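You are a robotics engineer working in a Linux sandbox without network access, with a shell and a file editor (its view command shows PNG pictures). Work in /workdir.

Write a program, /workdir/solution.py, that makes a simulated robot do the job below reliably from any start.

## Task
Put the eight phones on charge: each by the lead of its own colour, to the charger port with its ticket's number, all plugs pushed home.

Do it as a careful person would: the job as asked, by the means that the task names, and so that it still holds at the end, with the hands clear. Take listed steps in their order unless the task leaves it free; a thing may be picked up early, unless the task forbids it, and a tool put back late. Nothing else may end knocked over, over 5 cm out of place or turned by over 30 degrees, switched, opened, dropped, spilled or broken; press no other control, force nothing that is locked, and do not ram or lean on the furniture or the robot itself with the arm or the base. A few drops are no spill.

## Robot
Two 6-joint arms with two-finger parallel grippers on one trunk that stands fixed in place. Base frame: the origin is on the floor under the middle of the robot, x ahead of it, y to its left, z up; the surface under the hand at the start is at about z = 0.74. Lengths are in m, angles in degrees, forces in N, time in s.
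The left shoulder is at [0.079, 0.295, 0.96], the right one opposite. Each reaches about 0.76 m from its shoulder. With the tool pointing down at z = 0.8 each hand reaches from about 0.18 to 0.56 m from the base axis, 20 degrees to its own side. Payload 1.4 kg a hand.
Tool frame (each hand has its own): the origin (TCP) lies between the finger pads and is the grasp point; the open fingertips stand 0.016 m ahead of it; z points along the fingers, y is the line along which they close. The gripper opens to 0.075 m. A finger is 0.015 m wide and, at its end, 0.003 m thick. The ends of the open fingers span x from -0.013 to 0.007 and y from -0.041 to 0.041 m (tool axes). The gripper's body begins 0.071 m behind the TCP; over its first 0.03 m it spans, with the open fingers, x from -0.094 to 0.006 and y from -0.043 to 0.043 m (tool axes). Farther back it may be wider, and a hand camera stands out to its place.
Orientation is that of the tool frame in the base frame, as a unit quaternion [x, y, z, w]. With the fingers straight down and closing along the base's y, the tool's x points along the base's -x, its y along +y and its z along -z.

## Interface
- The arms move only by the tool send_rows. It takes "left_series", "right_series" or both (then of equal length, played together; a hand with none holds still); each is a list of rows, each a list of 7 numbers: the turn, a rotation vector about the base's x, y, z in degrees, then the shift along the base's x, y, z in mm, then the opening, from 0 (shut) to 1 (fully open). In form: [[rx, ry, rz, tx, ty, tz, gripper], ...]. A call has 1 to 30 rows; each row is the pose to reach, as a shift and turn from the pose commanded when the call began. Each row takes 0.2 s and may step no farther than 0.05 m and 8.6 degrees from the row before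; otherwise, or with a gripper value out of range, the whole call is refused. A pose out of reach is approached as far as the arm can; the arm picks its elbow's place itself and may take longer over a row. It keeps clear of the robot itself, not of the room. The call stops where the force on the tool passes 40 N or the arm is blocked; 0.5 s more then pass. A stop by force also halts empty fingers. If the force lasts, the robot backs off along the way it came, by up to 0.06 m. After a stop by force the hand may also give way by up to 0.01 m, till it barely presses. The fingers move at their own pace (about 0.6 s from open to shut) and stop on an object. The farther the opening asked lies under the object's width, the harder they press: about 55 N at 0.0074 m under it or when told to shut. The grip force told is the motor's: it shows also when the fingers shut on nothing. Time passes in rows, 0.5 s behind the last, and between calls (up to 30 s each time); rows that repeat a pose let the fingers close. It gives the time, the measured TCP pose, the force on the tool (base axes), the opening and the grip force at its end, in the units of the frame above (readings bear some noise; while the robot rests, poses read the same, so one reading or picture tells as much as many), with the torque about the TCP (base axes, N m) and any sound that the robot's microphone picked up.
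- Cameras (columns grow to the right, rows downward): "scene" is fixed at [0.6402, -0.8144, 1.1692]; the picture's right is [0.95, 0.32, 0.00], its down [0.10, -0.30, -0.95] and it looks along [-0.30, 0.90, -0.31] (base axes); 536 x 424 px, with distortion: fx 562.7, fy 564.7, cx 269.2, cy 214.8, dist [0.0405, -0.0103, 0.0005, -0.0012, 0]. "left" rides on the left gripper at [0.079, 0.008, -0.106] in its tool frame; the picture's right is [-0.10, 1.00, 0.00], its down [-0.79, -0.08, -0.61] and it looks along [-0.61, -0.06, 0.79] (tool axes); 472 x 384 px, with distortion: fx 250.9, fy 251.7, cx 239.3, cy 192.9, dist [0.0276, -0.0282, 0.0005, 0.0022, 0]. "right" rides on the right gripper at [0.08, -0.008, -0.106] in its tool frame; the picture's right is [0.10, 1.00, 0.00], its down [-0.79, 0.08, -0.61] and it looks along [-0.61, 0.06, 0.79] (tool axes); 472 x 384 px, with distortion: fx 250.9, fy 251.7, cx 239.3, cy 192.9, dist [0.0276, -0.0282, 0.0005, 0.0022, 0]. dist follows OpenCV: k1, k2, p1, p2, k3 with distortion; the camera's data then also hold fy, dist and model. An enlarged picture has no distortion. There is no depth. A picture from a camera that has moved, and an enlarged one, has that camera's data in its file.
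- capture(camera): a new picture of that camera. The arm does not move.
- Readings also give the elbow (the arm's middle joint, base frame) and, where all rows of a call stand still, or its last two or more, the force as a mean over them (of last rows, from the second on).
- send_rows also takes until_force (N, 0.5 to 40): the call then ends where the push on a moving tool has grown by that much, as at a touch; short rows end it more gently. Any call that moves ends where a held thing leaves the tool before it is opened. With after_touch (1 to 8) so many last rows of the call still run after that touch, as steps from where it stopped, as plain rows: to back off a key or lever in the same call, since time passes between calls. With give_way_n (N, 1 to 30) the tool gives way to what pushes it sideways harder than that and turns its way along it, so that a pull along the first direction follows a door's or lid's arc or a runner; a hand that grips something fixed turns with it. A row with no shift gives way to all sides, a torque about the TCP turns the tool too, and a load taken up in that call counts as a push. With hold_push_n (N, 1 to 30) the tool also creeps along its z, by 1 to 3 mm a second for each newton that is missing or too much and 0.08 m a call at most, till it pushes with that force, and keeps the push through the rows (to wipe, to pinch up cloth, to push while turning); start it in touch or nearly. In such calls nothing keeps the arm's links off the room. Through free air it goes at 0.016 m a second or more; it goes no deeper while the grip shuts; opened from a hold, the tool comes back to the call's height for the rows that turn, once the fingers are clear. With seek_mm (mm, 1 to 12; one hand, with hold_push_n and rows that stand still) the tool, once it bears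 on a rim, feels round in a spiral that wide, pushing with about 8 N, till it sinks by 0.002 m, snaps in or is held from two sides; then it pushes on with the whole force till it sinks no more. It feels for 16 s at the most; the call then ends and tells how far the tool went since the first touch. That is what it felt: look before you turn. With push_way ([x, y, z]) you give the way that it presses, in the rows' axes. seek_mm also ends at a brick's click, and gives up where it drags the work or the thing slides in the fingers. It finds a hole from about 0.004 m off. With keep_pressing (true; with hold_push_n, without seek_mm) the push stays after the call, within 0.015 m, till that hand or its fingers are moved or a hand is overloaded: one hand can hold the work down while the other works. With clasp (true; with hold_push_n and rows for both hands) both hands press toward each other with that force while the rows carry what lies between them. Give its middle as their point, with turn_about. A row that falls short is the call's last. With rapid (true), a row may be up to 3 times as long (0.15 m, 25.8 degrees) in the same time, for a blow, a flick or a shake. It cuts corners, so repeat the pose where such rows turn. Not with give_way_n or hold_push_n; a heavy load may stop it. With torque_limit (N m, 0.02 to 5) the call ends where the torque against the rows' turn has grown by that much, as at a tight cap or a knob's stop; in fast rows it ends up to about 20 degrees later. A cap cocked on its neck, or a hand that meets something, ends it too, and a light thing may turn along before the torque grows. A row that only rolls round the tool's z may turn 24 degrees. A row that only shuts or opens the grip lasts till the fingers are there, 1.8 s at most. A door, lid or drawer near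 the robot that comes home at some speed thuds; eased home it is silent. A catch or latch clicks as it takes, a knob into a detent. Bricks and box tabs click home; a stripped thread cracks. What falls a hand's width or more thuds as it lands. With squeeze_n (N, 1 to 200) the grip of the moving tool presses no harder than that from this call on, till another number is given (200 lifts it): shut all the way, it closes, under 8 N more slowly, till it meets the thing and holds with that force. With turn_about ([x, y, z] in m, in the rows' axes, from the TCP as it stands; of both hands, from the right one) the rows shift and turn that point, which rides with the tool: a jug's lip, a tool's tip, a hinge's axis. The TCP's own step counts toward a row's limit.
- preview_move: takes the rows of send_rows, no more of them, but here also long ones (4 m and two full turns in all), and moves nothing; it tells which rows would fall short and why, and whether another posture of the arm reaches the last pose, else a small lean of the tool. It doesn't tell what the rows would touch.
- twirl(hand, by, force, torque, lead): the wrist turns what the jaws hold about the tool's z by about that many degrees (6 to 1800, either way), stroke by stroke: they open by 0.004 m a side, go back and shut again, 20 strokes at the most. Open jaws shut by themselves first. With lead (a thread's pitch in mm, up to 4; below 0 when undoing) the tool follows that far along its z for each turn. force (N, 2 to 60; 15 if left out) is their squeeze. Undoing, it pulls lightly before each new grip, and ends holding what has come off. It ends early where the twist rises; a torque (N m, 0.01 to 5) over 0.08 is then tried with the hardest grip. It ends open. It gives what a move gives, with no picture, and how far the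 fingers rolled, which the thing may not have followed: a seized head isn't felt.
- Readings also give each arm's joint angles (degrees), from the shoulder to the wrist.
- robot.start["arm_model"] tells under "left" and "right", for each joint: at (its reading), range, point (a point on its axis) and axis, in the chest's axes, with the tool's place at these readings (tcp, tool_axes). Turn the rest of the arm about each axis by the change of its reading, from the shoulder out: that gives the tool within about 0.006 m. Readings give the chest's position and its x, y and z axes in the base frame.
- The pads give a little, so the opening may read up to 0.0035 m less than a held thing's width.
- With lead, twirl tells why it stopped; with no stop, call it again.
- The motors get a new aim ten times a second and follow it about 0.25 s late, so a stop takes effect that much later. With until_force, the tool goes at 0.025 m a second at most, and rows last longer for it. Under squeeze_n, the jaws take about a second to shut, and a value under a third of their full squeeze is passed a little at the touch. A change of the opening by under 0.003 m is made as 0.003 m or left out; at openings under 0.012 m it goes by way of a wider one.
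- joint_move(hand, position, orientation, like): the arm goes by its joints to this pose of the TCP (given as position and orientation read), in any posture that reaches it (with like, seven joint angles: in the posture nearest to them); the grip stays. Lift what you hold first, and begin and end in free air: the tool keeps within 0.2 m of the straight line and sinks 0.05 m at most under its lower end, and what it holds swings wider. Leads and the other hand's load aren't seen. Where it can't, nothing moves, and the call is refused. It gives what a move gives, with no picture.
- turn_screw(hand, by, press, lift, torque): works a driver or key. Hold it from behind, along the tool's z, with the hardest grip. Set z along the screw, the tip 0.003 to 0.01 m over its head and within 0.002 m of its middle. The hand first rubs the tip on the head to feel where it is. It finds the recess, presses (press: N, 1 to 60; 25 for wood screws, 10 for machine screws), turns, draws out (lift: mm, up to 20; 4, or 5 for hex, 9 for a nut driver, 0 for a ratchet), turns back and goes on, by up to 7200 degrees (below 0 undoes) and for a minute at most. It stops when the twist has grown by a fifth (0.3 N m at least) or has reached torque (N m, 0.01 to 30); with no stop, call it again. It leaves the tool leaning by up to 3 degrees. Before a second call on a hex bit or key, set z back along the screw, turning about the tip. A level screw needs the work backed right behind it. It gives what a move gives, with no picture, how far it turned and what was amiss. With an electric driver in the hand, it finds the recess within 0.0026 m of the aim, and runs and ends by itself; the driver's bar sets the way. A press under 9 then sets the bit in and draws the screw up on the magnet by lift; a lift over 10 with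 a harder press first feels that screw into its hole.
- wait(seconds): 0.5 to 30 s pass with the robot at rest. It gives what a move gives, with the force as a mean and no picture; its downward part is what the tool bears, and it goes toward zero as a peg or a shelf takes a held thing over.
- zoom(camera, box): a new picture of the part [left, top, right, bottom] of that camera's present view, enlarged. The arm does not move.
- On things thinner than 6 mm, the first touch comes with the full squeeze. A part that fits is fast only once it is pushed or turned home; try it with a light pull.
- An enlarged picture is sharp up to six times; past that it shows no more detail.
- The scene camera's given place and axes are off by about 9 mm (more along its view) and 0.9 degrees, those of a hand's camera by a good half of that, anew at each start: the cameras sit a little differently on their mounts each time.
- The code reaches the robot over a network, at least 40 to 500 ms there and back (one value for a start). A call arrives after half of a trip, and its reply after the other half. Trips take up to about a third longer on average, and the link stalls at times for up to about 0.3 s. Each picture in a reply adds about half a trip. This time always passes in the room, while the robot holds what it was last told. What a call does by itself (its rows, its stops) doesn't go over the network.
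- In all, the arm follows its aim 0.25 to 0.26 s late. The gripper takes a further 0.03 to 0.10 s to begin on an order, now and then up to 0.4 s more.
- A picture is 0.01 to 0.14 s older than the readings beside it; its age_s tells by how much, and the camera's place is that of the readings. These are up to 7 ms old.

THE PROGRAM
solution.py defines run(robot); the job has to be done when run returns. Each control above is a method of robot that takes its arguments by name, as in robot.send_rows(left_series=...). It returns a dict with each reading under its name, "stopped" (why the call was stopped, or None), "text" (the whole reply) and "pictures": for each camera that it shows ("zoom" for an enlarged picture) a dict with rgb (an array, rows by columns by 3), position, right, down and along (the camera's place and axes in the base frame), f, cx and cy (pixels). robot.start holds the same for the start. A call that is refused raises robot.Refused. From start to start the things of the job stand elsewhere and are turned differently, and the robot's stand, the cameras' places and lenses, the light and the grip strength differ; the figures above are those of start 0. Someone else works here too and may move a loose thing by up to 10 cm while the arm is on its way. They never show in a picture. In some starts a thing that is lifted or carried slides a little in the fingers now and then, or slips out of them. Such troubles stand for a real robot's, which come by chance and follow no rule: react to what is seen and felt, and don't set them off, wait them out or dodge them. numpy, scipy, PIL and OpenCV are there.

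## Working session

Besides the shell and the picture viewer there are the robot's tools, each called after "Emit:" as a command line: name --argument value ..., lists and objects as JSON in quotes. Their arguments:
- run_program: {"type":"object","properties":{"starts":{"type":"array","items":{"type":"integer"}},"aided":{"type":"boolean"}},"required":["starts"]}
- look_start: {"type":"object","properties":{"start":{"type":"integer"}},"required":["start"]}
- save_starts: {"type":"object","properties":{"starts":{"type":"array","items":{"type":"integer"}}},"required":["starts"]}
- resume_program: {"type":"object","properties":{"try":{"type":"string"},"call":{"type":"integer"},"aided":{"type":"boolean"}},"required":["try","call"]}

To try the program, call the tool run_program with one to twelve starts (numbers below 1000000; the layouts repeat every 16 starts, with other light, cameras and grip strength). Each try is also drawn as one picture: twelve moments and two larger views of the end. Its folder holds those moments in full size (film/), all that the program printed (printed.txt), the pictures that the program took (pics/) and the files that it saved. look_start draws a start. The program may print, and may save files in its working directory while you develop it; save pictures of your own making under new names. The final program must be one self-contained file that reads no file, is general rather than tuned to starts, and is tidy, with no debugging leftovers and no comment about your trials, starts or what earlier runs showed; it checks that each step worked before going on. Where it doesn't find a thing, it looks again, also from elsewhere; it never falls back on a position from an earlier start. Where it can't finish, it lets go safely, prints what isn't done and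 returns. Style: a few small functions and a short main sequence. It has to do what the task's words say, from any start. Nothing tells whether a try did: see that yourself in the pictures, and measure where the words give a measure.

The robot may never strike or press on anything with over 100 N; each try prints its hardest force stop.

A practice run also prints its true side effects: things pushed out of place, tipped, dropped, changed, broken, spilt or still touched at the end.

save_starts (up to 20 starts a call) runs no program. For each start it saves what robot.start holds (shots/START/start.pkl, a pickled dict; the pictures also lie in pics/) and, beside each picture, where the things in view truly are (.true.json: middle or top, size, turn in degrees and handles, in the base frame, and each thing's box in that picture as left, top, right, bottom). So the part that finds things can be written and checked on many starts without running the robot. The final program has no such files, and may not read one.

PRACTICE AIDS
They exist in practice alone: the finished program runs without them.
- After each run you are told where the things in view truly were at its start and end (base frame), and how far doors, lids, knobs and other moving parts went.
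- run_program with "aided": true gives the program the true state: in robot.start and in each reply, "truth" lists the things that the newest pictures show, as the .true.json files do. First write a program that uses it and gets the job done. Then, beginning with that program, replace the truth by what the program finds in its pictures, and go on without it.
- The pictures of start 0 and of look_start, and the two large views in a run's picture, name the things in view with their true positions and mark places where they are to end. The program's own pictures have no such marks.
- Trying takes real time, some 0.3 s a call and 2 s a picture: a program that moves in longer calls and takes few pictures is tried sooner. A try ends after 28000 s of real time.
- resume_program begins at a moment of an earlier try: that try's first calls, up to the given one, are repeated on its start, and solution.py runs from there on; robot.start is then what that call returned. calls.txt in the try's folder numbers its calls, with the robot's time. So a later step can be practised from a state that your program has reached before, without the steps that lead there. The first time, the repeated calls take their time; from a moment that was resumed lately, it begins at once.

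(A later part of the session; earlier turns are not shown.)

```bash
cd /workdir && cat src/c_work.py
```

```text
# ---------------------------------------------------------------- getting ready

class Plug:
    """One end of a lead, and the mouth that it belongs in. Its lane is the line of the lead's port."""

    AIMS = np.array([[0, 0, 0], [0, 0, 0], [0, 0, -1], [0, 0, 0], [0, 0, 1], [0, 1, 0], [0, 0, 0], [0, -1, 0], [0, 0, -1]])

    def __init__(self, lead, shape, mouth, lane):
        self.lead, self.shape, self.mouth, self.lane, self.twin = lead, shape, mouth, lane, None
        self.place, self.home, self.in_mouth = shape.lying(-0.1, lane, 0), False, False
        self.sight, self.from_above, self.clutter, self.under = None, None, None, set()
        self.tries, self.moves, self.drags, self.misses, self.presses = 0, 0, 0, 0, 0
        self.bend, self.aims = 0.0, cycle(self.AIMS * 0.0012)

    def __str__(self):
        return f"the {'charger' if self.shape is WIDE else 'phone'} end of the lead for phone {self.lead + 1} from the left"

    @property
    def loose(self):
        return not (self.home or self.in_mouth)

    @property
    def on_table(self):
        return self.loose and self.middle()[2] < 0.03

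    def lined_up(self, depth, up=0.0):
        """Its pose in line with its mouth, with the body's front at a depth."""
        return pose(shift=self.mouth + X * depth + Z * up)

    def middle(self, place=None):
        return carry(self.place if place is None else place, -X * self.shape.length / 2)


def take_turn(arm, arms):
    """Let go of what is held, and send the other arm out of the way."""
    for other in arms:
        other.let_go()
        if other is not arm and not other.parked:
            other.move(other.base() @ hand_pose([0.27, other.sign * 0.5, 0.97], 20 * DEG))
        other.parked = other is not arm


def look_from(arms, tip, pitch):
    """Take a picture with shut fingers at a place, by the arm on that side."""
    arm = arms[0] if carry(inverse(arms[0].base()), tip)[1] > 0 else arms[1]
    take_turn(arm, arms)
    arm.opening = 0
    while arm.solve(hand_pose(tip, pitch)) is None and pitch < 40 * DEG:
        pitch += 2 * DEG
    arm.move(hand_pose(tip, pitch))
    return arm, arm.look()


def get_ready(arms):
    """Find the rack with both arms, read it, and list the plugs by their ports from the left."""
    for arm in arms:
        take_turn(arm, arms)
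        arm.find_rack()
        for y in (0.12, 0.16, 0.08, 0.2):
            arm.move(hand_pose([-0.17, arm.sign * y, 0.07], 10 * DEG))
            if arm.find_fingers():
                break
        else:
            raise Trouble("the fingers weren't seen")
        arm.look()
    colours, ports = read_rack(arms)
    arms[0].colours = arms[1].colours = np.vstack([colours, np.ones(3)])
    plugs = []
    for lead in ports.argsort():
        port = MARKS["port"][ports[lead]]
        wide, slim = Plug(lead, WIDE, port, port[1]), Plug(lead, SLIM, MARKS["socket"][lead], port[1])
        wide.twin, slim.twin = slim, wide
        plugs += [wide, slim]
    for y in (-0.25, -0.03, 0.19):
        arms[0].robot.tag = 'over'  #D
        survey(arms, plugs, OUTLOOKS[0], y)
    return plugs


# ---------------------------------------------------------------- finding plugs

# Where the fingertips are held to look over the table: ahead of the robot, aside from the plug, their height and lean.
OUTLOOKS = [(0.292, 0.03, 0.24, 2.5), (0.32, -0.04, 0.16, 13), (0.292, -0.13, 0.24, 2.5), (0.29, 0.13, 0.19, -3),
            (0.41, 0.03, 0.16, 8), (0.292, 0.3, 0.24, 2.5), (0.292, -0.3, 0.24, 2.5)]
CORD = 0.27
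TABLE_SPOTS = grid(np.array([-0.14, 0, 0.002]), X * 0.001, Y * 0.001, 130, 400)
REST_SPOTS = TABLE_SPOTS[70:731:10, 100:211:10].reshape(-1, 3)


def plug_mask(view, masks, plug, near):
    """Where a plug's colour shows: filled in under crossing cords, and without its seated twin."""
    mask, size = masks[plug.lead], view.pixel_size(near)
    others = cv2.dilate(masks.sum(0) - mask, disc(5)).clip(0, 1)
    mask = np.maximum(mask, others * cv2.morphologyEx(mask, cv2.MORPH_CLOSE, disc(min(int(0.011 / size), 70) | 1)))
    if not plug.twin.loose:
        parts = [view.project(carry(plug.twin.place, part)) for part in (plug.twin.shape.body, plug.twin.shape.boot)]
        mask = mask * (1 - cv2.dilate(paint(mask.shape, *parts), disc(min(int(0.002 / size), 20) + 3 | 1)))
    return mask


def note_layers(view, masks, plugs):
    """Note for some plugs which other leads lie across theirs."""
    cords, passing = {}, {}
    for plug in {plug.lead: plug for plug in plugs}.values():
        span = sum(np.linalg.norm(TABLE_SPOTS - end.middle(), axis=2) for end in (plug, plug.twin))
        cord = np.uint8((view.flatten(TABLE_SPOTS, masks[plug.lead]) > 0.5) & (span < CORD + 0.03))
        cords[plug.lead] = cv2.morphologyEx(cord, cv2.MORPH_OPEN, disc(3))
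        passing[plug.lead] = bridged(cords[plug.lead])
    for plug in plugs:
        plug.under = plug.under - set(cords) | {
            lead for lead in cords if np.sum(cords[lead] * passing[plug.lead]) > np.sum(cords[plug.lead] * passing[lead]) + 8}


def survey(arms, plugs, outlook, y):
    """Look over the table, and note where the loose plugs lie. Gives the arm, its picture and the masks."""
    ahead, aside, height, pitch = outlook
    distance, y = -arms[0].base()[0, 3], np.clip(y + aside, -0.33, 0.33)
    arm, _ = look_from(arms, [ahead - distance, y, height], (pitch + 100 * (distance - 0.468)) * DEG)
    view = arm.zoom([ahead - distance + 0.03, y, 0], height / 0.14)
    mat = view.project(REST_SPOTS[None])
    arm.colours[-1] = np.median(view.sample(mat)[view.holds(mat, 1)], axis=0) / arm.white
    masks = colour_masks(view, arm.white, arm.colours)
    near = [plug for plug in plugs if plug.loose and abs(plug.middle()[1] - y) < 0.18]
    for plug in {plug.lead: plug for plug in near}.values():
        ends = {end.shape: end for end in (plug, plug.twin) if end.loose}
        for score, shape, place in likely_plugs(view, plug_mask(view, masks, plug, plug.middle()), list(ends))[::-1]:
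            if score > 0.62:
                ends[shape].place = place
    note_layers(view, masks, near)
    return arm, view, masks


def note_clutter(plug):
    """Note how full the table is, leaving out what would move with a plug."""
    view, masks = plug.from_above
    layers = np.array([view.flatten(TABLE_SPOTS, mask) for mask in masks])
    layers[plug.lead] *= np.linalg.norm(TABLE_SPOTS - carry(plug.place, -X * 0.04), axis=2) > 0.06
    if plug.twin.loose:
        layers[plug.lead] += np.linalg.norm(TABLE_SPOTS - plug.twin.middle(), axis=2) < 0.011
    plug.clutter = cv2.blur(np.maximum(layers.max(0), 0.1 * ~view.holds(view.project(TABLE_SPOTS))), (45, 33))


def see_closely(arm, plug, near, yaws, earlier=()):
    """From an enlarged picture: a loose plug's pose, the share of its outline seen, the sight, and whether
    it is crowded. If it doesn't lie flat, an earlier sight from elsewhere tells how it stands."""
    shape, middle = plug.shape, plug.middle(near)
    view = arm.zoom(middle, min(np.linalg.norm(arm.camera()[:3, 3] - middle) / 0.046, 5))
    masks, eye = colour_masks(view, arm.white, arm.colours), view.place[:3, 3]
    sight = view, plug_mask(view, masks, plug, middle)
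    _, start = best_match(*sight, shape, eye + (middle - eye) * (eye[2] - 0.0045) / (eye[2] - middle[2]), yaws)
    place, share = fit_lying(sight, shape, start)
    share *= plug.middle(place)[0] < 0.005  # It can't lie inside the charger.
    if share < (0.85 if np.linalg.norm(plug.middle(place) - middle) < 0.006 else 0.95):
        sights = [*earlier, sight]
        starts = [place, near] + (raised_poses(sights, shape, middle) if earlier else [])
        raised, fuller = best_fit(sights, shape, starts, ANY_WAY)
        flat = fit_plug(sights, shape, place, np.r_[[DEG] * 3, [0.0005] * 3])[1]
        if fuller > max(flat + 0.08, 0.6) and plug.middle(raised)[2] > 0.003:
            place, share = raised, fuller
    beside = [carry(place, grid(np.array([-0.017, side * (shape.width / 2 + 0.006), -0.002]), X * 0.0005, Y * 0.0005, 16, 8))
              for side in (-1, 1)]
    note_plug(plug, place); say('  see', arm.robot.tag, round(share, 2), sixv(gap(np.eye(4), place)), 'moved', mm(plug.middle(place) - middle))  #D
    return place, share, sight, max(view.flatten(spots, masks.sum(0)).mean() for spots in beside) > 0.1


def see_on_charger(arms, plug):
    """Look from two sides for a plug that has popped out of its phone and lies on top of the charger."""
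    near, sights, starts = plug.mouth - X * 0.03, [], [plug.lined_up(-0.012)]
    for aside in (0.025, -0.025):
        arm, _ = look_from(arms, [0.0, near[1] + aside, 0.17], 20 * DEG)
        view = arm.zoom(near, 2)
        sights.append((view, plug_mask(view, colour_masks(view, arm.white, arm.colours), plug, near)))
        starts += poses_on_charger(*sights[-1], plug.shape)
    place, share = best_fit(sights, plug.shape, starts, ANY_WAY)
    note_plug(plug, place); say('  see rack', round(share, 2), sixv(gap(np.eye(4), place)), 'moved', mm(X * 0))  #D
    return share, place, sights[-1]


def finds(arms, plug, plugs):
    """Look for a plug from ever more places, first where it is thought to lie; doubtful finds are enlarged.

    Gives for each find its score, its pose, the sight of it, and the picture of the table round it."""
    guess = plug.middle()
    for outlook in OUTLOOKS:
        arms[0].robot.tag = 'table'  #D
        arm, view, masks = survey(arms, plugs, outlook, guess[1])
        mask = plug_mask(view, masks, plug, guess)
        found = likely_plugs(view, mask, [end.shape for end in (plug, plug.twin) if end.loose])
        for score, _, place in [find for find in found if find[1] is plug.shape][:3]:
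            note_plug(plug, place); say(' search', round(float(score), 2), sixv(gap(np.eye(4), place))); arm.robot.tag = 'check'  #D
            sight = view, mask
            if score < 0.8 or plug.tries:
                place, score, sight, _ = see_closely(arm, plug, place, ALL_ROUND)
            yield score, place, sight, (view, masks)
    if plug.shape is SLIM:
        arms[0].robot.tag = 'rack'  #D
        yield (*see_on_charger(arms, plug), survey(arms, plugs, OUTLOOKS[0], plug.mouth[1])[1:])


def search(arms, plug, plugs):
    """Note where a plug lies, by the first clear find or else the best one."""
    best = None
    for find in finds(arms, plug, plugs):
        if find[0] > (best[0] if best else 0.4):
            best = find
        if find[0] > 0.6:
            break
    if best is None:
        plug.place = plug.shape.lying(-0.1, plug.lane, 0)
        raise Trouble("it wasn't found")
    _, plug.place, plug.sight, plug.from_above = best
    note_clutter(plug)


def see_held(arm, plug, grasped):
    """Find how a plug sits in the hand, and check that it still sits well."""
    tool = arm.true_pose()
    view = arm.zoom(carry(tool @ grasped, -X * 0.008), 5)
    sights = [(view, plug_mask(view, colour_masks(view, arm.white, arm.colours), plug, tool[:3, 3]))]
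    doubt = np.r_[DEG, 5 * DEG, 0.7 * DEG, 0.003, 0.0005, 0.0015]
    place, share = fit_plug(sights, plug.shape, tool @ grasped, doubt, tool)
    if share < 0.7:
        slips = [pose(shift=X * slide) for slide in (-0.006, 0.006)]
        slips += [pose(Y * tilt, -Z * tilt * 0.015) for tilt in (-0.25, 0.25)]
        place, share = best_fit(sights, plug.shape, [tool @ grasped @ slip for slip in slips] + [place], doubt, tool)
    note_plug(plug, place); say('  held', round(share, 2), sixv(gap(tool @ grasped, place)), 'tip', mm(carry(inverse(place) @ tool, TIP)))  #D
    held = inverse(tool) @ place
    if share < 0.45 or arm.reading("width") < 0.008 or not fits(plug, held):
        raise Trouble("it sits badly in the fingers")
    return held


def see_seated(view, masks, plug):
    """Note whether a plug is home, or sits badly in its mouth, or isn't there."""
    mask = plug_mask(view, masks, plug, plug.mouth)
    starts = [plug.lined_up(depth) @ pose(Z * yaw * DEG)
              for depth, yaw in ((-0.001, 0), (-0.005, 0), (-0.002, -12), (-0.002, 12))]
    doubt = np.r_[DEG, DEG, 4 * DEG, 0.003, 0.001, 0.0002]
    found = [fit_plug([(view, mask)], plug.shape, start, doubt) for start in starts]
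    place, share = max(found, key=lambda fit: fit[1] + 0.1 * (fit is found[0]))
    body = paint(mask.shape, view.project(carry(place, plug.shape.body))) > 0
    there = mask[body].mean() > 0.35 and np.maximum(mask, masks.sum(0))[body].mean() > 0.7
    # A taut cord may draw a latched plug a little aside, so one that was pressed again gets more slack.
    slack = plug.presses - 0.25 * plug.in_mouth
    straight = place[0, 3] - plug.mouth[0] > -0.0016 - 0.0007 * slack and abs(heading(place)) < (7 + 8 * slack) * DEG
    plug.home = there and (straight if share > 0.6 else plug.home)
    plug.in_mouth = there and not plug.home
    note_plug(plug, place); say(' inspect', NAMES[plug.lead], 'W' if plug.shape is WIDE else 's', round(share, 2), 'home' if plug.home else 'LOOSE' if there else 'MISSING', sixv(gap(plug.lined_up(0), place)))  #D
    if there:
        plug.place = place


def inspect(arms, plugs):
    """Look at the mouths of some plugs from above."""
    for slot in range(0, 8, 2):
        near = [plug for plug in plugs if abs(plug.mouth[1] - ROW[slot] + 0.055) < SPACING]
        if near:
            arms[0].robot.tag = 'inspect'  #D
            arm, _ = look_from(arms, [-0.035, ROW[slot] - 0.055, 0.13], 15 * DEG)
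        for plug in near:
            view = arm.zoom(plug.middle(plug.lined_up(0)), 4.5)
            see_seated(view, colour_masks(view, arm.white, arm.colours), plug)


# ---------------------------------------------------------------- the order of work

def shuts_in(plug, other, y, margin=0.0):
    """Whether a plug's cord, once it is home, would fence in another plug that lies at y near the rack.

    From a port the cord runs straight out; to a phone it hangs in a loop that swings past the socket."""
    if plug.shape is SLIM:
        along = (y - plug.lane) * np.sign(plug.mouth[1] - plug.lane)
        return (other is not plug.twin) & (along > -0.015 - margin) & (along < abs(plug.mouth[1] - plug.lane) + 0.035 + margin)
    if other is plug.twin:
        return np.abs(y - plug.lane) < 0.028 + margin
    return (y - plug.lane) * np.sign(other.lane - plug.lane) < 0.022 + margin


def fenced_in(plug, plugs):
    """The plugs that this one would fence in, of leads that are still loose at both ends."""
    return [other for other in plugs if other is not plug and other.loose and other.twin.loose
            and shuts_in(plug, other, other.middle()[1])]


def to_clear(plug, plugs):
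    """The plugs to draw back from the rack before this one goes home."""
    return [other for other in fenced_in(plug, plugs) if plug.loose and other.middle()[0] > -0.095 and other.moves < 2]


def burden(plug, plugs):
    """How much speaks against putting a plug home now."""
    others = [other for other in plugs if other.lead != plug.lead and not other.home]
< truncated lines 295-517 >
...a plug that its twisted cord holds aslant."""
    tilt = wrapped(2 * np.arctan2(*plug.place[2, 1:3])) / 2
    roll = np.clip(tilt, -MOST_ROLL, MOST_ROLL)
    tool = rolled(grip_pose(plug.place, grip, plug.middle()[2]), plug.place, roll)
    return roll * (17 * DEG < abs(tilt) < 64 * DEG and grip in FORWARD and wrist_is_free(arm, tool))


def grasp(arm, plug, grip, crowded, plugs):
    """Take a plug, and nothing with it, and give its pose in the hand.

    The fingers come down shut and open just over it, so that cords in the air are kept out from between them."""
    def at(height):
        return rolled(grip_pose(plug.place, grip, height), plug.place, roll)

    def over():
        return at(carry(plug.place, plug.shape.body)[:, 2].max() + 0.004)
    roll = slant(arm, plug, grip)
    if roll: say('  ROLL', dg(roll))  #D
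    tight = in_the_way(at(underside(plug)), opening_for(plug, grip, False), plugs) > 0
    crowded = tight or roll != 0 or crowded != (plug.tries % 3 == 2)
    arm.move(over(), speed=0.012)
    arm.set_opening(opening_for(plug, grip, crowded))
    arm.robot.tag = 'low'  #D
    place, share, _ = refresh(arm, plug)
    if share > 0.6 and place[:3, 0] @ plug.place[:3, 0] > 0 and np.linalg.norm(gap(plug.place, place)[3:]) > 0.002:
        plug.place = place
        arm.move(over(), speed=0.008)
    height = plug.middle()[2] - 0.0025 if roll else underside(plug) + (0.0035 if crowded and plug.loose else 0.0008)
    held = shut_on(arm, plug, at(height))
    if arm.reading("width") < 0.0004 and plug.on_table and height > 0.002 and not roll:
        arm.set_opening(opening_for(plug, grip, False))
        held = shut_on(arm, plug, at(0.0008))
    arm.robot.tag = 'snag'  #D
    if arm.reading("width") < 0.0066 or (plug.loose and plug.tries < 9 and snagged(arm, plug, held)):
        raise Trouble("it wasn't taken cleanly")
    return held


def holds(arm, width):
    return abs(arm.reading("width") + 0.0013 - width) < 0.0014


def fits(plug, held):
    """Whether a plug can go in as it is held, with the fingers clear of the rack and the hand of the table."""
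    return (3 * DEG < np.arcsin(held[2, 0]) < 47 * DEG and -0.028 < carry(inverse(held), TIP)[0] < -0.0125
            and not in_the_way(plug.lined_up(-0.002) @ inverse(held), plug.shape.width, []))


def unfit_spots(plug, goal, plugs):
    """How much speaks against each spot: too far for a plug or its cord, across a seated lead, or in the goal's way."""
    start, (x, y, _) = plug.middle(), REST_SPOTS.T
    unfit = 10 * np.maximum(np.linalg.norm(REST_SPOTS - start, axis=1) - 0.1, 0)
    unfit += plug.twin.home * (np.linalg.norm(REST_SPOTS - plug.twin.mouth, axis=1) > 0.23)
    for other in plugs:
        if other.lead != plug.lead and other.shape is WIDE and other.home and other.twin.loose:
            unfit += 0.5 * ((y - other.lane) * np.sign(start[1] - other.lane) < 0.015)
        if plug is not goal and other is not plug and other.lead == goal.lead and other.loose:
            unfit += shuts_in(other, plug, y, 0.012) & (x > -0.105)
    return unfit


def resting_costs(arm, plug, grip, yaw, bend, pitch):
    """What it takes to lay a plug at each spot, turned to a yaw by a bend. Cheap spots are empty, near,
    easy on its cord, and far enough ahead for the fingers now, and for fingers with a lean later on."""
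    start = plug.middle()
    paths = start[:2] + (REST_SPOTS[:, None, :2] - start[:2]) * np.array([[0.35], [0.7], [1], [1]]) - TABLE_SPOTS[0, 0, :2]
    clutter = cv2.remap(plug.clutter, np.float32(paths * 1000), None, cv2.INTER_LINEAR).mean(1)
    arc = 0.1 * np.array([np.sinc(bend / np.pi) - 1, np.sin(bend / 2) * np.sinc(bend / np.pi / 2), 0])
    easy = carry(pose(Z * heading(plug.place), plug.place[:3, 3]), arc - X * (0.038 + 0.03 * by_cord(grip)))
    easy += carry(pose(Z * yaw), X * 0.025)
    laid = pose(Z * yaw) @ pose(shift=X * 0.013)
    cameras = [carry(grip_pose(laid, each, 0), arm.mount[:3, 3]) for each in (grip, Grip(pitch))]
    cramped = carry(inverse(arm.base()), REST_SPOTS)[:, 0] + min(camera[0] for camera in cameras) < 0.207
    opened = 20 * DEG * np.sign(start[1] - plug.twin.middle()[1])
    # Held from the front, a plug can't be turned all the way, and its cord will turn it back a little.
    turned = (0.03 + 0.3 * (grip in BACKWARD)) * abs(yaw - opened * (grip not in BACKWARD))
    ahead, aside, _ = carry(inverse(footing(plug.place)), REST_SPOTS).T
    pushed = 5 * np.maximum(ahead + np.abs(aside), 0) * by_cord(grip)
    return (clutter + np.linalg.norm((REST_SPOTS - easy)[:, :2], axis=1) + cramped + pushed
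            + turned + 0.015 * bend ** 2 + 0.1 * (bend * plug.bend > 1))


def resting_place(arm, arms, plug, grip, goal, plugs, flat=True):
    """The best pose to lay a plug down in, and the turn to it. The goal must be easy to take from there;
    any other plug is turned only a little, and has None unless it can be got out of the goal's way.
    One that wouldn't lie flat is laid another way at each try, since its cord then rolls it differently."""
    unfit, options = unfit_spots(plug, goal, plugs), []
    hemmed = 10 * np.maximum(0.034 - room(plug, REST_SPOTS, [other for other in plugs if not other.loose]), 0)
    later = [(other, each) for other in arms for each in plugging_grips(other, plug)]
    pitch = min([each.pitch for _, each in later], default=0.0) if plug is goal else 0.0
    for yaw in [heading(plug.place)] + list(np.arange(-90, 91, 15) * DEG) * (not by_cord(grip)):
        bend = wrapped(yaw + grip.turn) - wrapped(heading(plug.place) + grip.turn)
        costs = unfit + hemmed + resting_costs(arm, plug, grip, yaw, bend, pitch)
        costs += 0.4 * (not flat) * abs(yaw - 0.8 * np.sin(2.4 * plug.tries))
        options += [(costs[n], plug.shape.lying(*REST_SPOTS[n, :2], yaw) @ pose(shift=X * plug.shape.length / 2), bend)
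                    for n in costs.argsort()[np.arange(11) ** 2] if plug is goal or (unfit[n] < 0.2 and abs(bend) < 30 * DEG)]
    for _, place, bend in sorted(options, key=lambda option: option[0]):
        if (not in_the_way(grip_pose(place, grip, 0), 0.03, plugs) and reaches(arm, place, grip)
                and (plug is not goal or by_cord(grip) or any(reaches(other, place, each) for other, each in later))):
            return place, bend
    return None


def tipped_over(arm, plug, place, grip):
    """The hand rolled so far that a plug held on its edge falls flat."""
    tools = [shifted(rolled(grip_pose(place, grip, 0.002), place, side * MOST_ROLL), Z * 0.006)
             for side in (-1) ** (plug.tries + plug.moves) * np.array([1, -1])]
    return [tool for tool in tools if wrist_is_free(arm, tool)][:1]


def put_down(arm, arms, plug, grip, goal, plugs):
    """Move a held plug to a free spot. It is kept low, so that its cord can't wind round another."""
    flat = by_cord(grip) or holds(arm, plug.shape.width)
    place, bend = resting_place(arm, arms, plug, grip, goal, plugs, flat) or (plug.place, 0.0)
    tool = arm.true_pose()
    tip = carry(tool, TIP)
    height = max(tip[2] + 0.002, 0.011 * (not by_cord(grip)))
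    over = grip_pose(place, grip, height)
    way = [hand_pose(np.r_[tip[:2] + (carry(over, TIP) - tip)[:2] * part, height], grip.pitch,
                     hand_yaw(tool) + (hand_yaw(over) - hand_yaw(tool)) * part) for part in (0.15, 0.5, 1)]
    last = tipped_over(arm, plug, place, grip) if not flat and holds(arm, plug.shape.height) else []
    say(' putdown', sixv(gap(np.eye(4), place)), len(last))  #D
    arm.move(*way, *(last or [grip_pose(place, grip, 0.002)]), speed=0.012, rest=2)
    plug.place, plug.bend = place, bend


# ---------------------------------------------------------------- plugging in

STIFFNESS = np.array([250, 370, 350, 17, 13, 10])  # Of the joints, in N m per radian.


def bring(arm, plug, held):
    """Carry a held plug over the other leads to the front of its mouth. The ports lie too low to pass
    over loops, so the way to them leads along their lanes."""
    start, far = arm.true_pose() @ held, -plug.shape.tongue - 0.035
    clear = shifted(start, start[:3, 0] * -0.012 + Z * 0.008)
    lane = plug.lined_up(np.clip(clear[0, 3], -0.1, far) if plug.shape is WIDE else far, 0.03)
    way = [clear, shifted(clear, Z * (lane[2, 3] - clear[2, 3])), lane, plug.lined_up(far, 0.02), plug.lined_up(far)]
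    tools = [place @ inverse(held) for place in way]
    arm.move(*[tool for tool in tools[:-1] if arm.solve(tool) is not None], tools[-1], speed=0.018)


def line_up(arm, plug, held, aside):
    """Bring the tongue right in front of its mouth, looking on the way."""
    arm.robot.tag = 'near'  #D
    for depth in (-0.012, -0.003):
        arm.move(shifted(plug.lined_up(depth - plug.shape.tongue), aside) @ inverse(held), speed=0.01)
        arm.look()
        say('  near', sixv(gap(plug.lined_up(0), arm.true_pose() @ held)))  #D


def lean(arm, aim, place, held, force):
    """Hold a plug at a place and push it along with a force, by bending the soft joints that much.

    Gives the pose now commanded, which the next call takes as its aim."""
    joints = arm.reach(place @ inverse(held))
    tool, axes, points = arm.chain(joints)
    front = tool @ held
    goal = arm.chain(joints + (np.cross(front[:3, 3] - points, front[:3, 0] * force) * axes).sum(1) / STIFFNESS)[0]
    arm.play([aim] + line(aim, goal, 0.008, 2 * DEG) + [goal] * 2)
    return goal


def push(arm, plug, held, aside):
    """Push ever harder till the plug snaps home, and ease off again. Gives whether it is home.

    One that was seen all but home was latched already, so no snap is to be heard from it."""
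    aim, seen_at = arm.chain(arm.joints)[0], plug.place[0, 3] - plug.mouth[0] if plug.in_mouth else -1.0
    arm.heard.discard("snap")
    try:
        for force in (0, 2, 5, 9, 13, 17, 20, 22, 24, 26):
            depth = max(np.interp(force, [0, 6, 20], [-plug.shape.tongue - 0.001, -0.0065, -0.003]), seen_at)
            aim = lean(arm, aim, shifted(plug.lined_up(depth), aside), held, force)
            miss, felt = (arm.true_pose() @ held)[:3, 3] - plug.mouth, arm.base()[:3, :3] @ arm.reading("mean force")
            say('  push', force, mm(miss), felt.round(1).tolist(), "snap" in arm.heard)  #D
            if "snap" in arm.heard or (np.abs(miss) > [0.02, 0.006, 0.009]).any():
                break
            aside = aside + felt * [0, 0.0005, 0.0002] * (force > 2)
    except Trouble:
        aim = arm.chain(arm.joints)[0]
    plug.presses = (plug.presses + 1) * ("snap" not in arm.heard and seen_at > -0.003)
    plug.home = "snap" in arm.heard or plug.presses > 0
    plug.in_mouth, plug.place = not plug.home, plug.lined_up(0 if plug.home else -0.005)
    lean(arm, aim, plug.place, held, 0)
    return plug.home


def insert(arm, plug, grasped):
    """Put a held plug home. If it misses, draw back and try again, with the aim varied a little."""
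    held = grasped
    if plug.loose:
        arm.robot.tag = 'shut'  #D
        bring(arm, plug, see_held(arm, plug, grasped))
    for _ in range(3):
        aside = next(plug.aims) * plug.loose
        if plug.loose:
            arm.robot.tag = 'far'  #D
            arm.look()
            held = see_held(arm, plug, grasped)
            line_up(arm, plug, held, aside)
        if push(arm, plug, held, aside):
            return
        arm.move(plug.lined_up(-plug.shape.tongue - 0.03) @ inverse(held), speed=0.008, rest=3)
        say('  pulled', mm((arm.true_pose() @ held)[:3, 3] - plug.mouth), arm.reading('force'))  #D
        plug.in_mouth = False


def handle(arms, plug, goal, plugs):
    """Take a plug and put it home. If it isn't to go in, or won't as it is held, lay it down anew."""
    arm, grip, crowded = approach(arms, plug, goal, plugs)
    plug.drags, plug.misses = (plug.drags + 1, 0) if by_cord(grip) else (0, plug.misses + 1)
    if by_cord(grip):
        grasp_cord(arm, plug, grip)
        put_down(arm, arms, plug, grip, goal, plugs)
        return
    held = grasp(arm, plug, grip, crowded, plugs)
    plug.misses = 0
    if grip in SKEWED:
        plug.place, grip = arm.true_pose() @ held, grip._replace(turn=0.0)
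    try:
        if (plug is goal and holds(arm, plug.shape.width) and fits(plug, held) and (plug.tries % 4 < 3 or grip == FORWARD[0])
                and arm.solve(plug.lined_up(0.005) @ inverse(held)) is not None):
            insert(arm, plug, held)
    finally:
        if plug.loose and arm.reading("width") > 0.005:
            put_down(arm, arms, plug, grip, goal, plugs)


def work_through(arms, plugs):
    """Put plugs home till all are, or till one is heard to pop out. Each step is planned anew
    after a look at the plug that it would take."""
    looked_at = []
    while not any("pop" in arm.heard for arm in arms):
        plug, goal = next_step(plugs)
        if plug is None:
            return
        try:
            if plug not in looked_at:
                looked_at.append(plug)
                if len(looked_at) == 1: checkpoint(arms[0].robot, 'next', plugs=plugs)  #D
                say('PLUG', NAMES[plug.lead], 'wide' if plug.shape is WIDE else 'slim', plug.tries, 't', arms[0].robot.t, plug is not goal, *PLAN)  #D
                if plug.in_mouth:
                    inspect(arms, [plug])
                if plug.loose:
                    search(arms, plug, plugs)
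                continue
            if plug is not looked_at[-1]: say('BACK', name(plug), plug is not goal)  #D
            handle(arms, plug, goal, plugs)
        except (Trouble, ValueError, cv2.error):
            say(' TROUBLE', repr(sys.exc_info()[1])[8:] if sys.exc_info()[0] is Trouble else __import__('traceback').format_exc())  #D
            pass
        looked_at = []
        plug.moves += plug is not goal
        plug.tries += plug is goal and not plug.home
        for other in plugs:
            other.moves *= not plug.home


def retry(step, *arguments):
    """Do a step, and begin it anew if it doesn't work."""
    for _ in range(2):
        with suppress(Trouble):
            return step(*arguments)
    return step(*arguments)


def charge_all(arms, plugs):
    """Put all plugs home, look them over, and redo any that aren't."""
    for _ in range(12):
        work_through(arms, plugs)
        for arm in arms:
            arm.heard.clear()
        retry(inspect, arms, [plug for plug in plugs if not plug.loose])
        if next_step(plugs)[0] is None:
            return


def run(robot):
    arms = [Arm(robot, side) for side in ("left", "right")]
    robot.arms = arms  #D
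    try:
        plugs = retry(get_ready, arms)
        note_colours(arms)  #D
        charge_all(arms, plugs)
        for plug in plugs:
            if not plug.home:
                print(f"Not done: {plug} isn't home.")
        last_looks(arms, plugs)  #D
    except Trouble as trouble:
        print(f"Not done: the work had to stop ({trouble}).")
    with suppress(Trouble):
        retry(take_turn, None, arms)
```

```bash
cd /workdir && sed -n 293,520p src/c_work.py
```

```text
    """How much speaks against putting a plug home now."""
    others = [other for other in plugs if other.lead != plug.lead and not other.home]
    covered, in_way = any(other.lead in plug.under for other in others), len(to_clear(plug, others))
    if plug.shape is WIDE:
        crosses = any(other.twin.home and (other.lane - plug.lane) * (other.lane - plug.middle()[1]) < 0 for other in others)
        hindrance = 0.1 + 0.5 * (len(fenced_in(plug, others)) + in_way) + 1.5 * (covered + crosses)
    else:
        ports = sum(other.shape is WIDE and shuts_in(plug, other, other.lane, 0.025) for other in others)
        beneath = sum(other.twin.home and shuts_in(plug, other, other.middle()[1]) for other in others)
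        above = sum(other.shape is SLIM and shuts_in(other, plug, plug.middle()[1]) for other in others)
        hindrance = 0.9 + 5 * ports + 4 * covered + in_way + 0.1 * (beneath - above) + 0.01 * plug.lane
    return plug.loose * hindrance + 0.3 * plug.tries


def next_step(plugs):
    """The plug to take next, and the one to put home: the same, unless the first is in its way."""
    due = [plug for plug in plugs if not plug.home and plug.tries < 16 and (plug.shape is WIDE or plug.twin.home)]
    if not due:
        return None, None
    goal = min(due, key=lambda plug: burden(plug, plugs))
    PLAN[:] = [name(goal), round(float(burden(goal, plugs)), 1)]  #D
    return (to_clear(goal, plugs) + [goal])[0], goal


# ---------------------------------------------------------------- taking and laying a plug

# A grip: how far the fingers lean forward, how far the hand is turned against the plug, and where the pads
# are from the middle of its body. Only the first three forward grips can plug it in; the others serve to
# lay it where it can be taken so.
Grip = namedtuple("Grip", "pitch turn behind aside", defaults=(0.0, 0.0, 0.0))
FORWARD = [Grip(pitch * DEG, behind=behind) for pitch, behind in ((30, 0.0015), (21, 0.0025), (12, 0.004), (0, 0.0))]
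SKEWED = [grip._replace(turn=turn * DEG) for turn in (18, -18, 33, -33) for grip in FORWARD[2:]]
BACKWARD = [Grip(pitch * DEG, np.pi) for pitch in (0, 15, 30)]
MOST_ROLL = 43 * DEG


def by_cord(grip):
    return bool(np.hypot(grip.behind, grip.aside) > 0.02)


def footing(place):
    """An upright frame on the table under the middle of a plug."""
    return pose(Z * heading(place), carry(place, -X * WIDE.length / 2) * [1, 1, 0])


def grip_pose(place, grip, height):
    """The hand over a plug, with its fingertips at a height."""
    return footing(place) @ pose(Z * grip.turn, [-grip.behind, grip.aside, height]) @ hand_pose(-X * 0.0045, grip.pitch)


def rolled(tool, place, roll):
    """The hand rolled about a plug's length."""
    return place @ pose(X * roll) @ inverse(place) @ tool


def wrist_is_free(arm, tool):
    """Whether a rolled hand is in reach, with its wrist clear of the rack and of the robot."""
    wrist = carry(tool, -Z * 0.25)
    return wrist[0] < -0.08 and carry(inverse(arm.base()), wrist)[0] > 0.17 and arm.solve(tool) is not None


def underside(plug):
    return max(plug.middle()[2] - np.abs(plug.place[2, 1:3]) @ [plug.shape.width, plug.shape.height] / 2, 0.0)


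def reaches(arm, place, grip):
    """Whether an arm can take or lay a plug there, with its camera off the rack and off the robot."""
    if abs(wrapped(heading(place) + grip.turn)) > (105 if grip.pitch > 19 * DEG else 155) * DEG:
        return False
    joints = arm.solve(grip_pose(place, grip, 0))
    return (joints is not None and (arm.chain(joints)[0] @ arm.mount)[0, 3] > 0.2
            and arm.solve(grip_pose(place, grip, 0.1)) is not None)


def plugging_grips(arm, plug):
    """The grips in which an arm can put a plug home. Now and then only the best one will do."""
    return [grip for grip in FORWARD[:1 if plug.tries % 4 == 3 else 3]
            if arm.solve(grip_pose(plug.lined_up(0.005), grip, plug.mouth[2])) is not None]


def opening_for(plug, grip, crowded):
    return 0.016 if by_cord(grip) else plug.shape.width + (0.007 if crowded else 0.012) + 0.018 * abs(np.sin(grip.turn))


def in_the_way(tool, opening, plugs):
    """How many points of the rack and of seated plugs lie where the open fingers would be."""
    edges = [np.array([x, 0, z]) + np.outer(np.arange(-66, 67), Y * 0.005) for x, z in ((0, 0.038), (0.044, 0.064))]
    seated = [carry(plug.place, np.vstack([plug.shape.body, plug.shape.boot])) for plug in plugs if plug.home]
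    ahead, aside, up = (TIP - carry(inverse(tool), np.vstack(edges + seated))).T
    front = np.interp(up, [0, 0.043, 0.065], [0.01, 0.043, 0.09])
    return np.sum((up > -0.002) & (ahead > -0.002) & (ahead < front) & (np.abs(aside) < opening / 2 + 0.005 + 0.12 * up))


def room(plug, points, others):
    """How far some points on the table are from the other leads of some plugs, be they lying or hanging."""
    view, masks = plug.from_above
    size = view.pixel_size(plug.middle())
    busy = np.uint8(masks[[other.lead for other in others if other.lead != plug.lead]].max(0, initial=0) > 0.5)
    for end in (plug, plug.twin):
        tongue, boot = view.project(carry(end.place, np.outer([0.003, -0.025], X))).astype(int)
        cv2.line(busy, tongue, boot, 0, int((end.shape.width + 0.004) / size))
    free = size * cv2.distanceTransform(1 - cv2.morphologyEx(busy, cv2.MORPH_OPEN, disc(3)), cv2.DIST_L2, 3)
    return view.flatten(np.reshape(points, (1, -1, 3)) + np.outer([0, 0.02], Z)[:, None], np.minimum(free, 1)).min(0)


def cord_grips(plug):
    """Grips along a plug's cord, which is followed from the boot on in the picture from above."""
    view, masks = plug.from_above
    mask = cv2.GaussianBlur(masks[plug.lead], (0, 0), 1.5)
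    point, turn, grips = np.array([-0.022, 0, 0.002]), 0.0, []
    for _ in range(11):
        turns = turn + np.linspace(-0.6, 0.6, 25)
        rays = point - np.c_[np.cos(turns), np.sin(turns), 0 * turns][:, None] * np.arange(2, 17, 2)[:, None] * 0.001
        seen = view.flatten(carry(footing(plug.place), rays), mask)
        best = (seen.mean(1) - 0.1 * np.abs(turns - turn)).argmax()
        if seen[best].mean() < 0.2:
            break
        point, turn = rays[best, 3], turns[best]
        if seen[best, 3] > 0.4:
            grips.append(Grip(0.0, turn, -point[0], point[1]))
    return grips


def drawback(arm, plug, grip, plugs):
    """How much speaks against a grip. Among the cords of seated plugs, which would be pulled out if
    they were caught, a plug is first drawn into the open by its own cord."""
    seated = [other for other in plugs if not other.loose]
    loops = [other for other in seated if not other.twin.loose]
    tool = grip_pose(plug.place, grip, 0.0 if by_cord(grip) else underside(plug))
    blocked = in_the_way(tool, opening_for(plug, grip, True), plugs)
    if by_cord(grip):
        pads, ahead = carry(footing(plug.place) @ pose(Z * grip.turn, [-grip.behind, grip.aside, 0]), np.outer([0, 0.008], X))
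        lacking = max(0.023 - room(plug, ahead, loops)[0], 0) + max(0.012 - room(plug, pads, plugs)[0], 0)
        return blocked + 0.18 + abs(grip.behind) + 20 * lacking
    hemmed = sum(room(plug, plug.middle(), others)[0] < 0.016 for others in (seated, loops) if plug.drags < 2)
    awkward = grip._replace(turn=0.0) not in plugging_grips(arm, plug)
    return blocked + 0.4 * max(hemmed, min(plug.misses, 2)) + 0.1 * (awkward or grip in BACKWARD)


def choose_grip(arms, plug, goal, plugs):
    """The best arm and grip to take a plug as it lies. Steeper fingers suit one that stands on its nose,
    and reach farther back with one that is to be drawn away."""
    side = carry(inverse(arms[0].base()), (plug.place[:3, 3] + plug.mouth) / 2)[1]
    arms = sorted(arms, key=lambda arm: (not plugging_grips(arm, plug), -arm.sign * side))
    if plug.in_mouth:
        return arms[0], FORWARD[0]
    wanted = 33 * DEG + np.arcsin(plug.place[2, 0]) if plug is goal else 11 * DEG
    grips = sorted(FORWARD, key=lambda grip: abs(grip.pitch - wanted))
    grips += [grip for grip in SKEWED if abs(wrapped(heading(plug.place) + grip.turn)) < abs(heading(plug.place))]
    grips += BACKWARD + (cord_grips(plug) if plug.on_table and plug.drags < 3 else [])
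    options = [(arm, grip) for grip, arm in product(grips, arms) if reaches(arm, plug.place, grip)]
    if not options:
        raise Trouble("it lies out of reach")
    return min(options, key=lambda option: drawback(option[0], plug, option[1], plugs))


def refresh(arm, plug):
    """See from close by how a loose plug lies now. Gives its pose, the share seen and whether it is crowded."""
    arm.look()
    if plug.in_mouth:
        return plug.place, 1.0, True
    yaws = heading(plug.place) + np.r_[-20:21:5, 170:191:10] * DEG
    place, share, _, crowded = see_closely(arm, plug, plug.place, yaws, [plug.sight])
    return place, share, crowded


def approach(arms, plug, goal, plugs):
    """Hover over a plug with shut fingers, and once more if it turns out to need another grip."""
    arm, grip = choose_grip(arms, plug, goal, plugs)
    for again in (True, False):
        say(' grip', arm.side, round(grip.pitch / DEG), round(grip.turn / DEG), round(grip.behind * 1000), 'room', plug.loose and mm(room(plug, plug.middle(), [p for p in plugs if not p.loose])[0].item()))  #D
        if plug is not goal and resting_place(arm, arms, plug, grip, goal, plugs) is None:
            plug.moves += 1
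            raise Trouble("there is no room for it")
        take_turn(arm, arms)
        arm.opening = 0
        arm.move(*[grip_pose(plug.place, grip, height) for height in (0.1, plug.middle()[2] + 0.0255)])
        if by_cord(grip):
            return arm, grip, False
        arm.robot.tag = 'hover'  #D
        place, share, crowded = refresh(arm, plug)
        if share < 0.38:
            raise Trouble("it has moved")
        plug.place = place
        better = choose_grip(arms, plug, goal, plugs)
        if not again or better == (arm, grip):
            return arm, grip, crowded
        arm, grip = better


def shut_on(arm, plug, tool):
    """Shut the fingers round a plug, and give its pose in the hand. Skewed fingers turn it their way."""
    arm.move(tool, speed=0.008, rest=2)
    say('  down', sixv(gap(tool, arm.true_pose())))  #D
    arm.set_opening(0)
    say('  width', arm.reading("width"), arm.reading("grip_force"))  #D
    held = inverse(arm.true_pose()) @ plug.place
    return pose(Y * np.arctan2(-held[2, 0], held[0, 0]), held[:3, 3] * [1, 0, 1])


def grasp_cord(arm, plug, grip):
    arm.move(grip_pose(plug.place, grip, 0.012), speed=0.012)
    arm.set_opening(opening_for(plug, grip, False))
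    arm.robot.tag = 'cord'  #D
    arm.look()
    shut_on(arm, plug, grip_pose(plug.place, grip, -0.0005))
    if not 0.0005 < arm.reading("width") < 0.009:
        raise Trouble("its cord was missed")


def snagged(arm, plug, held):
    """Whether a cord of another hue shows across a plug that was just taken."""
    place = arm.true_pose() @ held
    view = arm.zoom(plug.middle(place), 5)
    size, own = view.pixel_size(place[:3, 3]), chroma(arm.colours[plug.lead])
    tint = chroma(cv2.GaussianBlur(view.rgb, (0, 0), 1.5) / arm.white)
    foreign = np.linalg.norm(tint - np.clip(tint @ own / (own @ own), 0, 2.5)[..., None] * own, axis=2) > 0.3
    inside = paint(foreign.shape, *[view.project(carry(place, part)) for part in (plug.shape.body, plug.shape.boot)])
    area = cv2.morphologyEx(inside * foreign, cv2.MORPH_OPEN, disc(int(0.002 / size) | 1)).sum() * size ** 2
    note_plug(plug, place); say('  snag', round(area * 1e6))  #D
    return area > 12e-6


def slant(arm, plug, grip):
    """How far to roll the hand for a plug that its twisted cord holds aslant."""
    tilt = wrapped(2 * np.arctan2(*plug.place[2, 1:3])) / 2
    roll = np.clip(tilt, -MOST_ROLL, MOST_ROLL)
    tool = rolled(grip_pose(plug.place, grip, plug.middle()[2]), plug.place, roll)
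```

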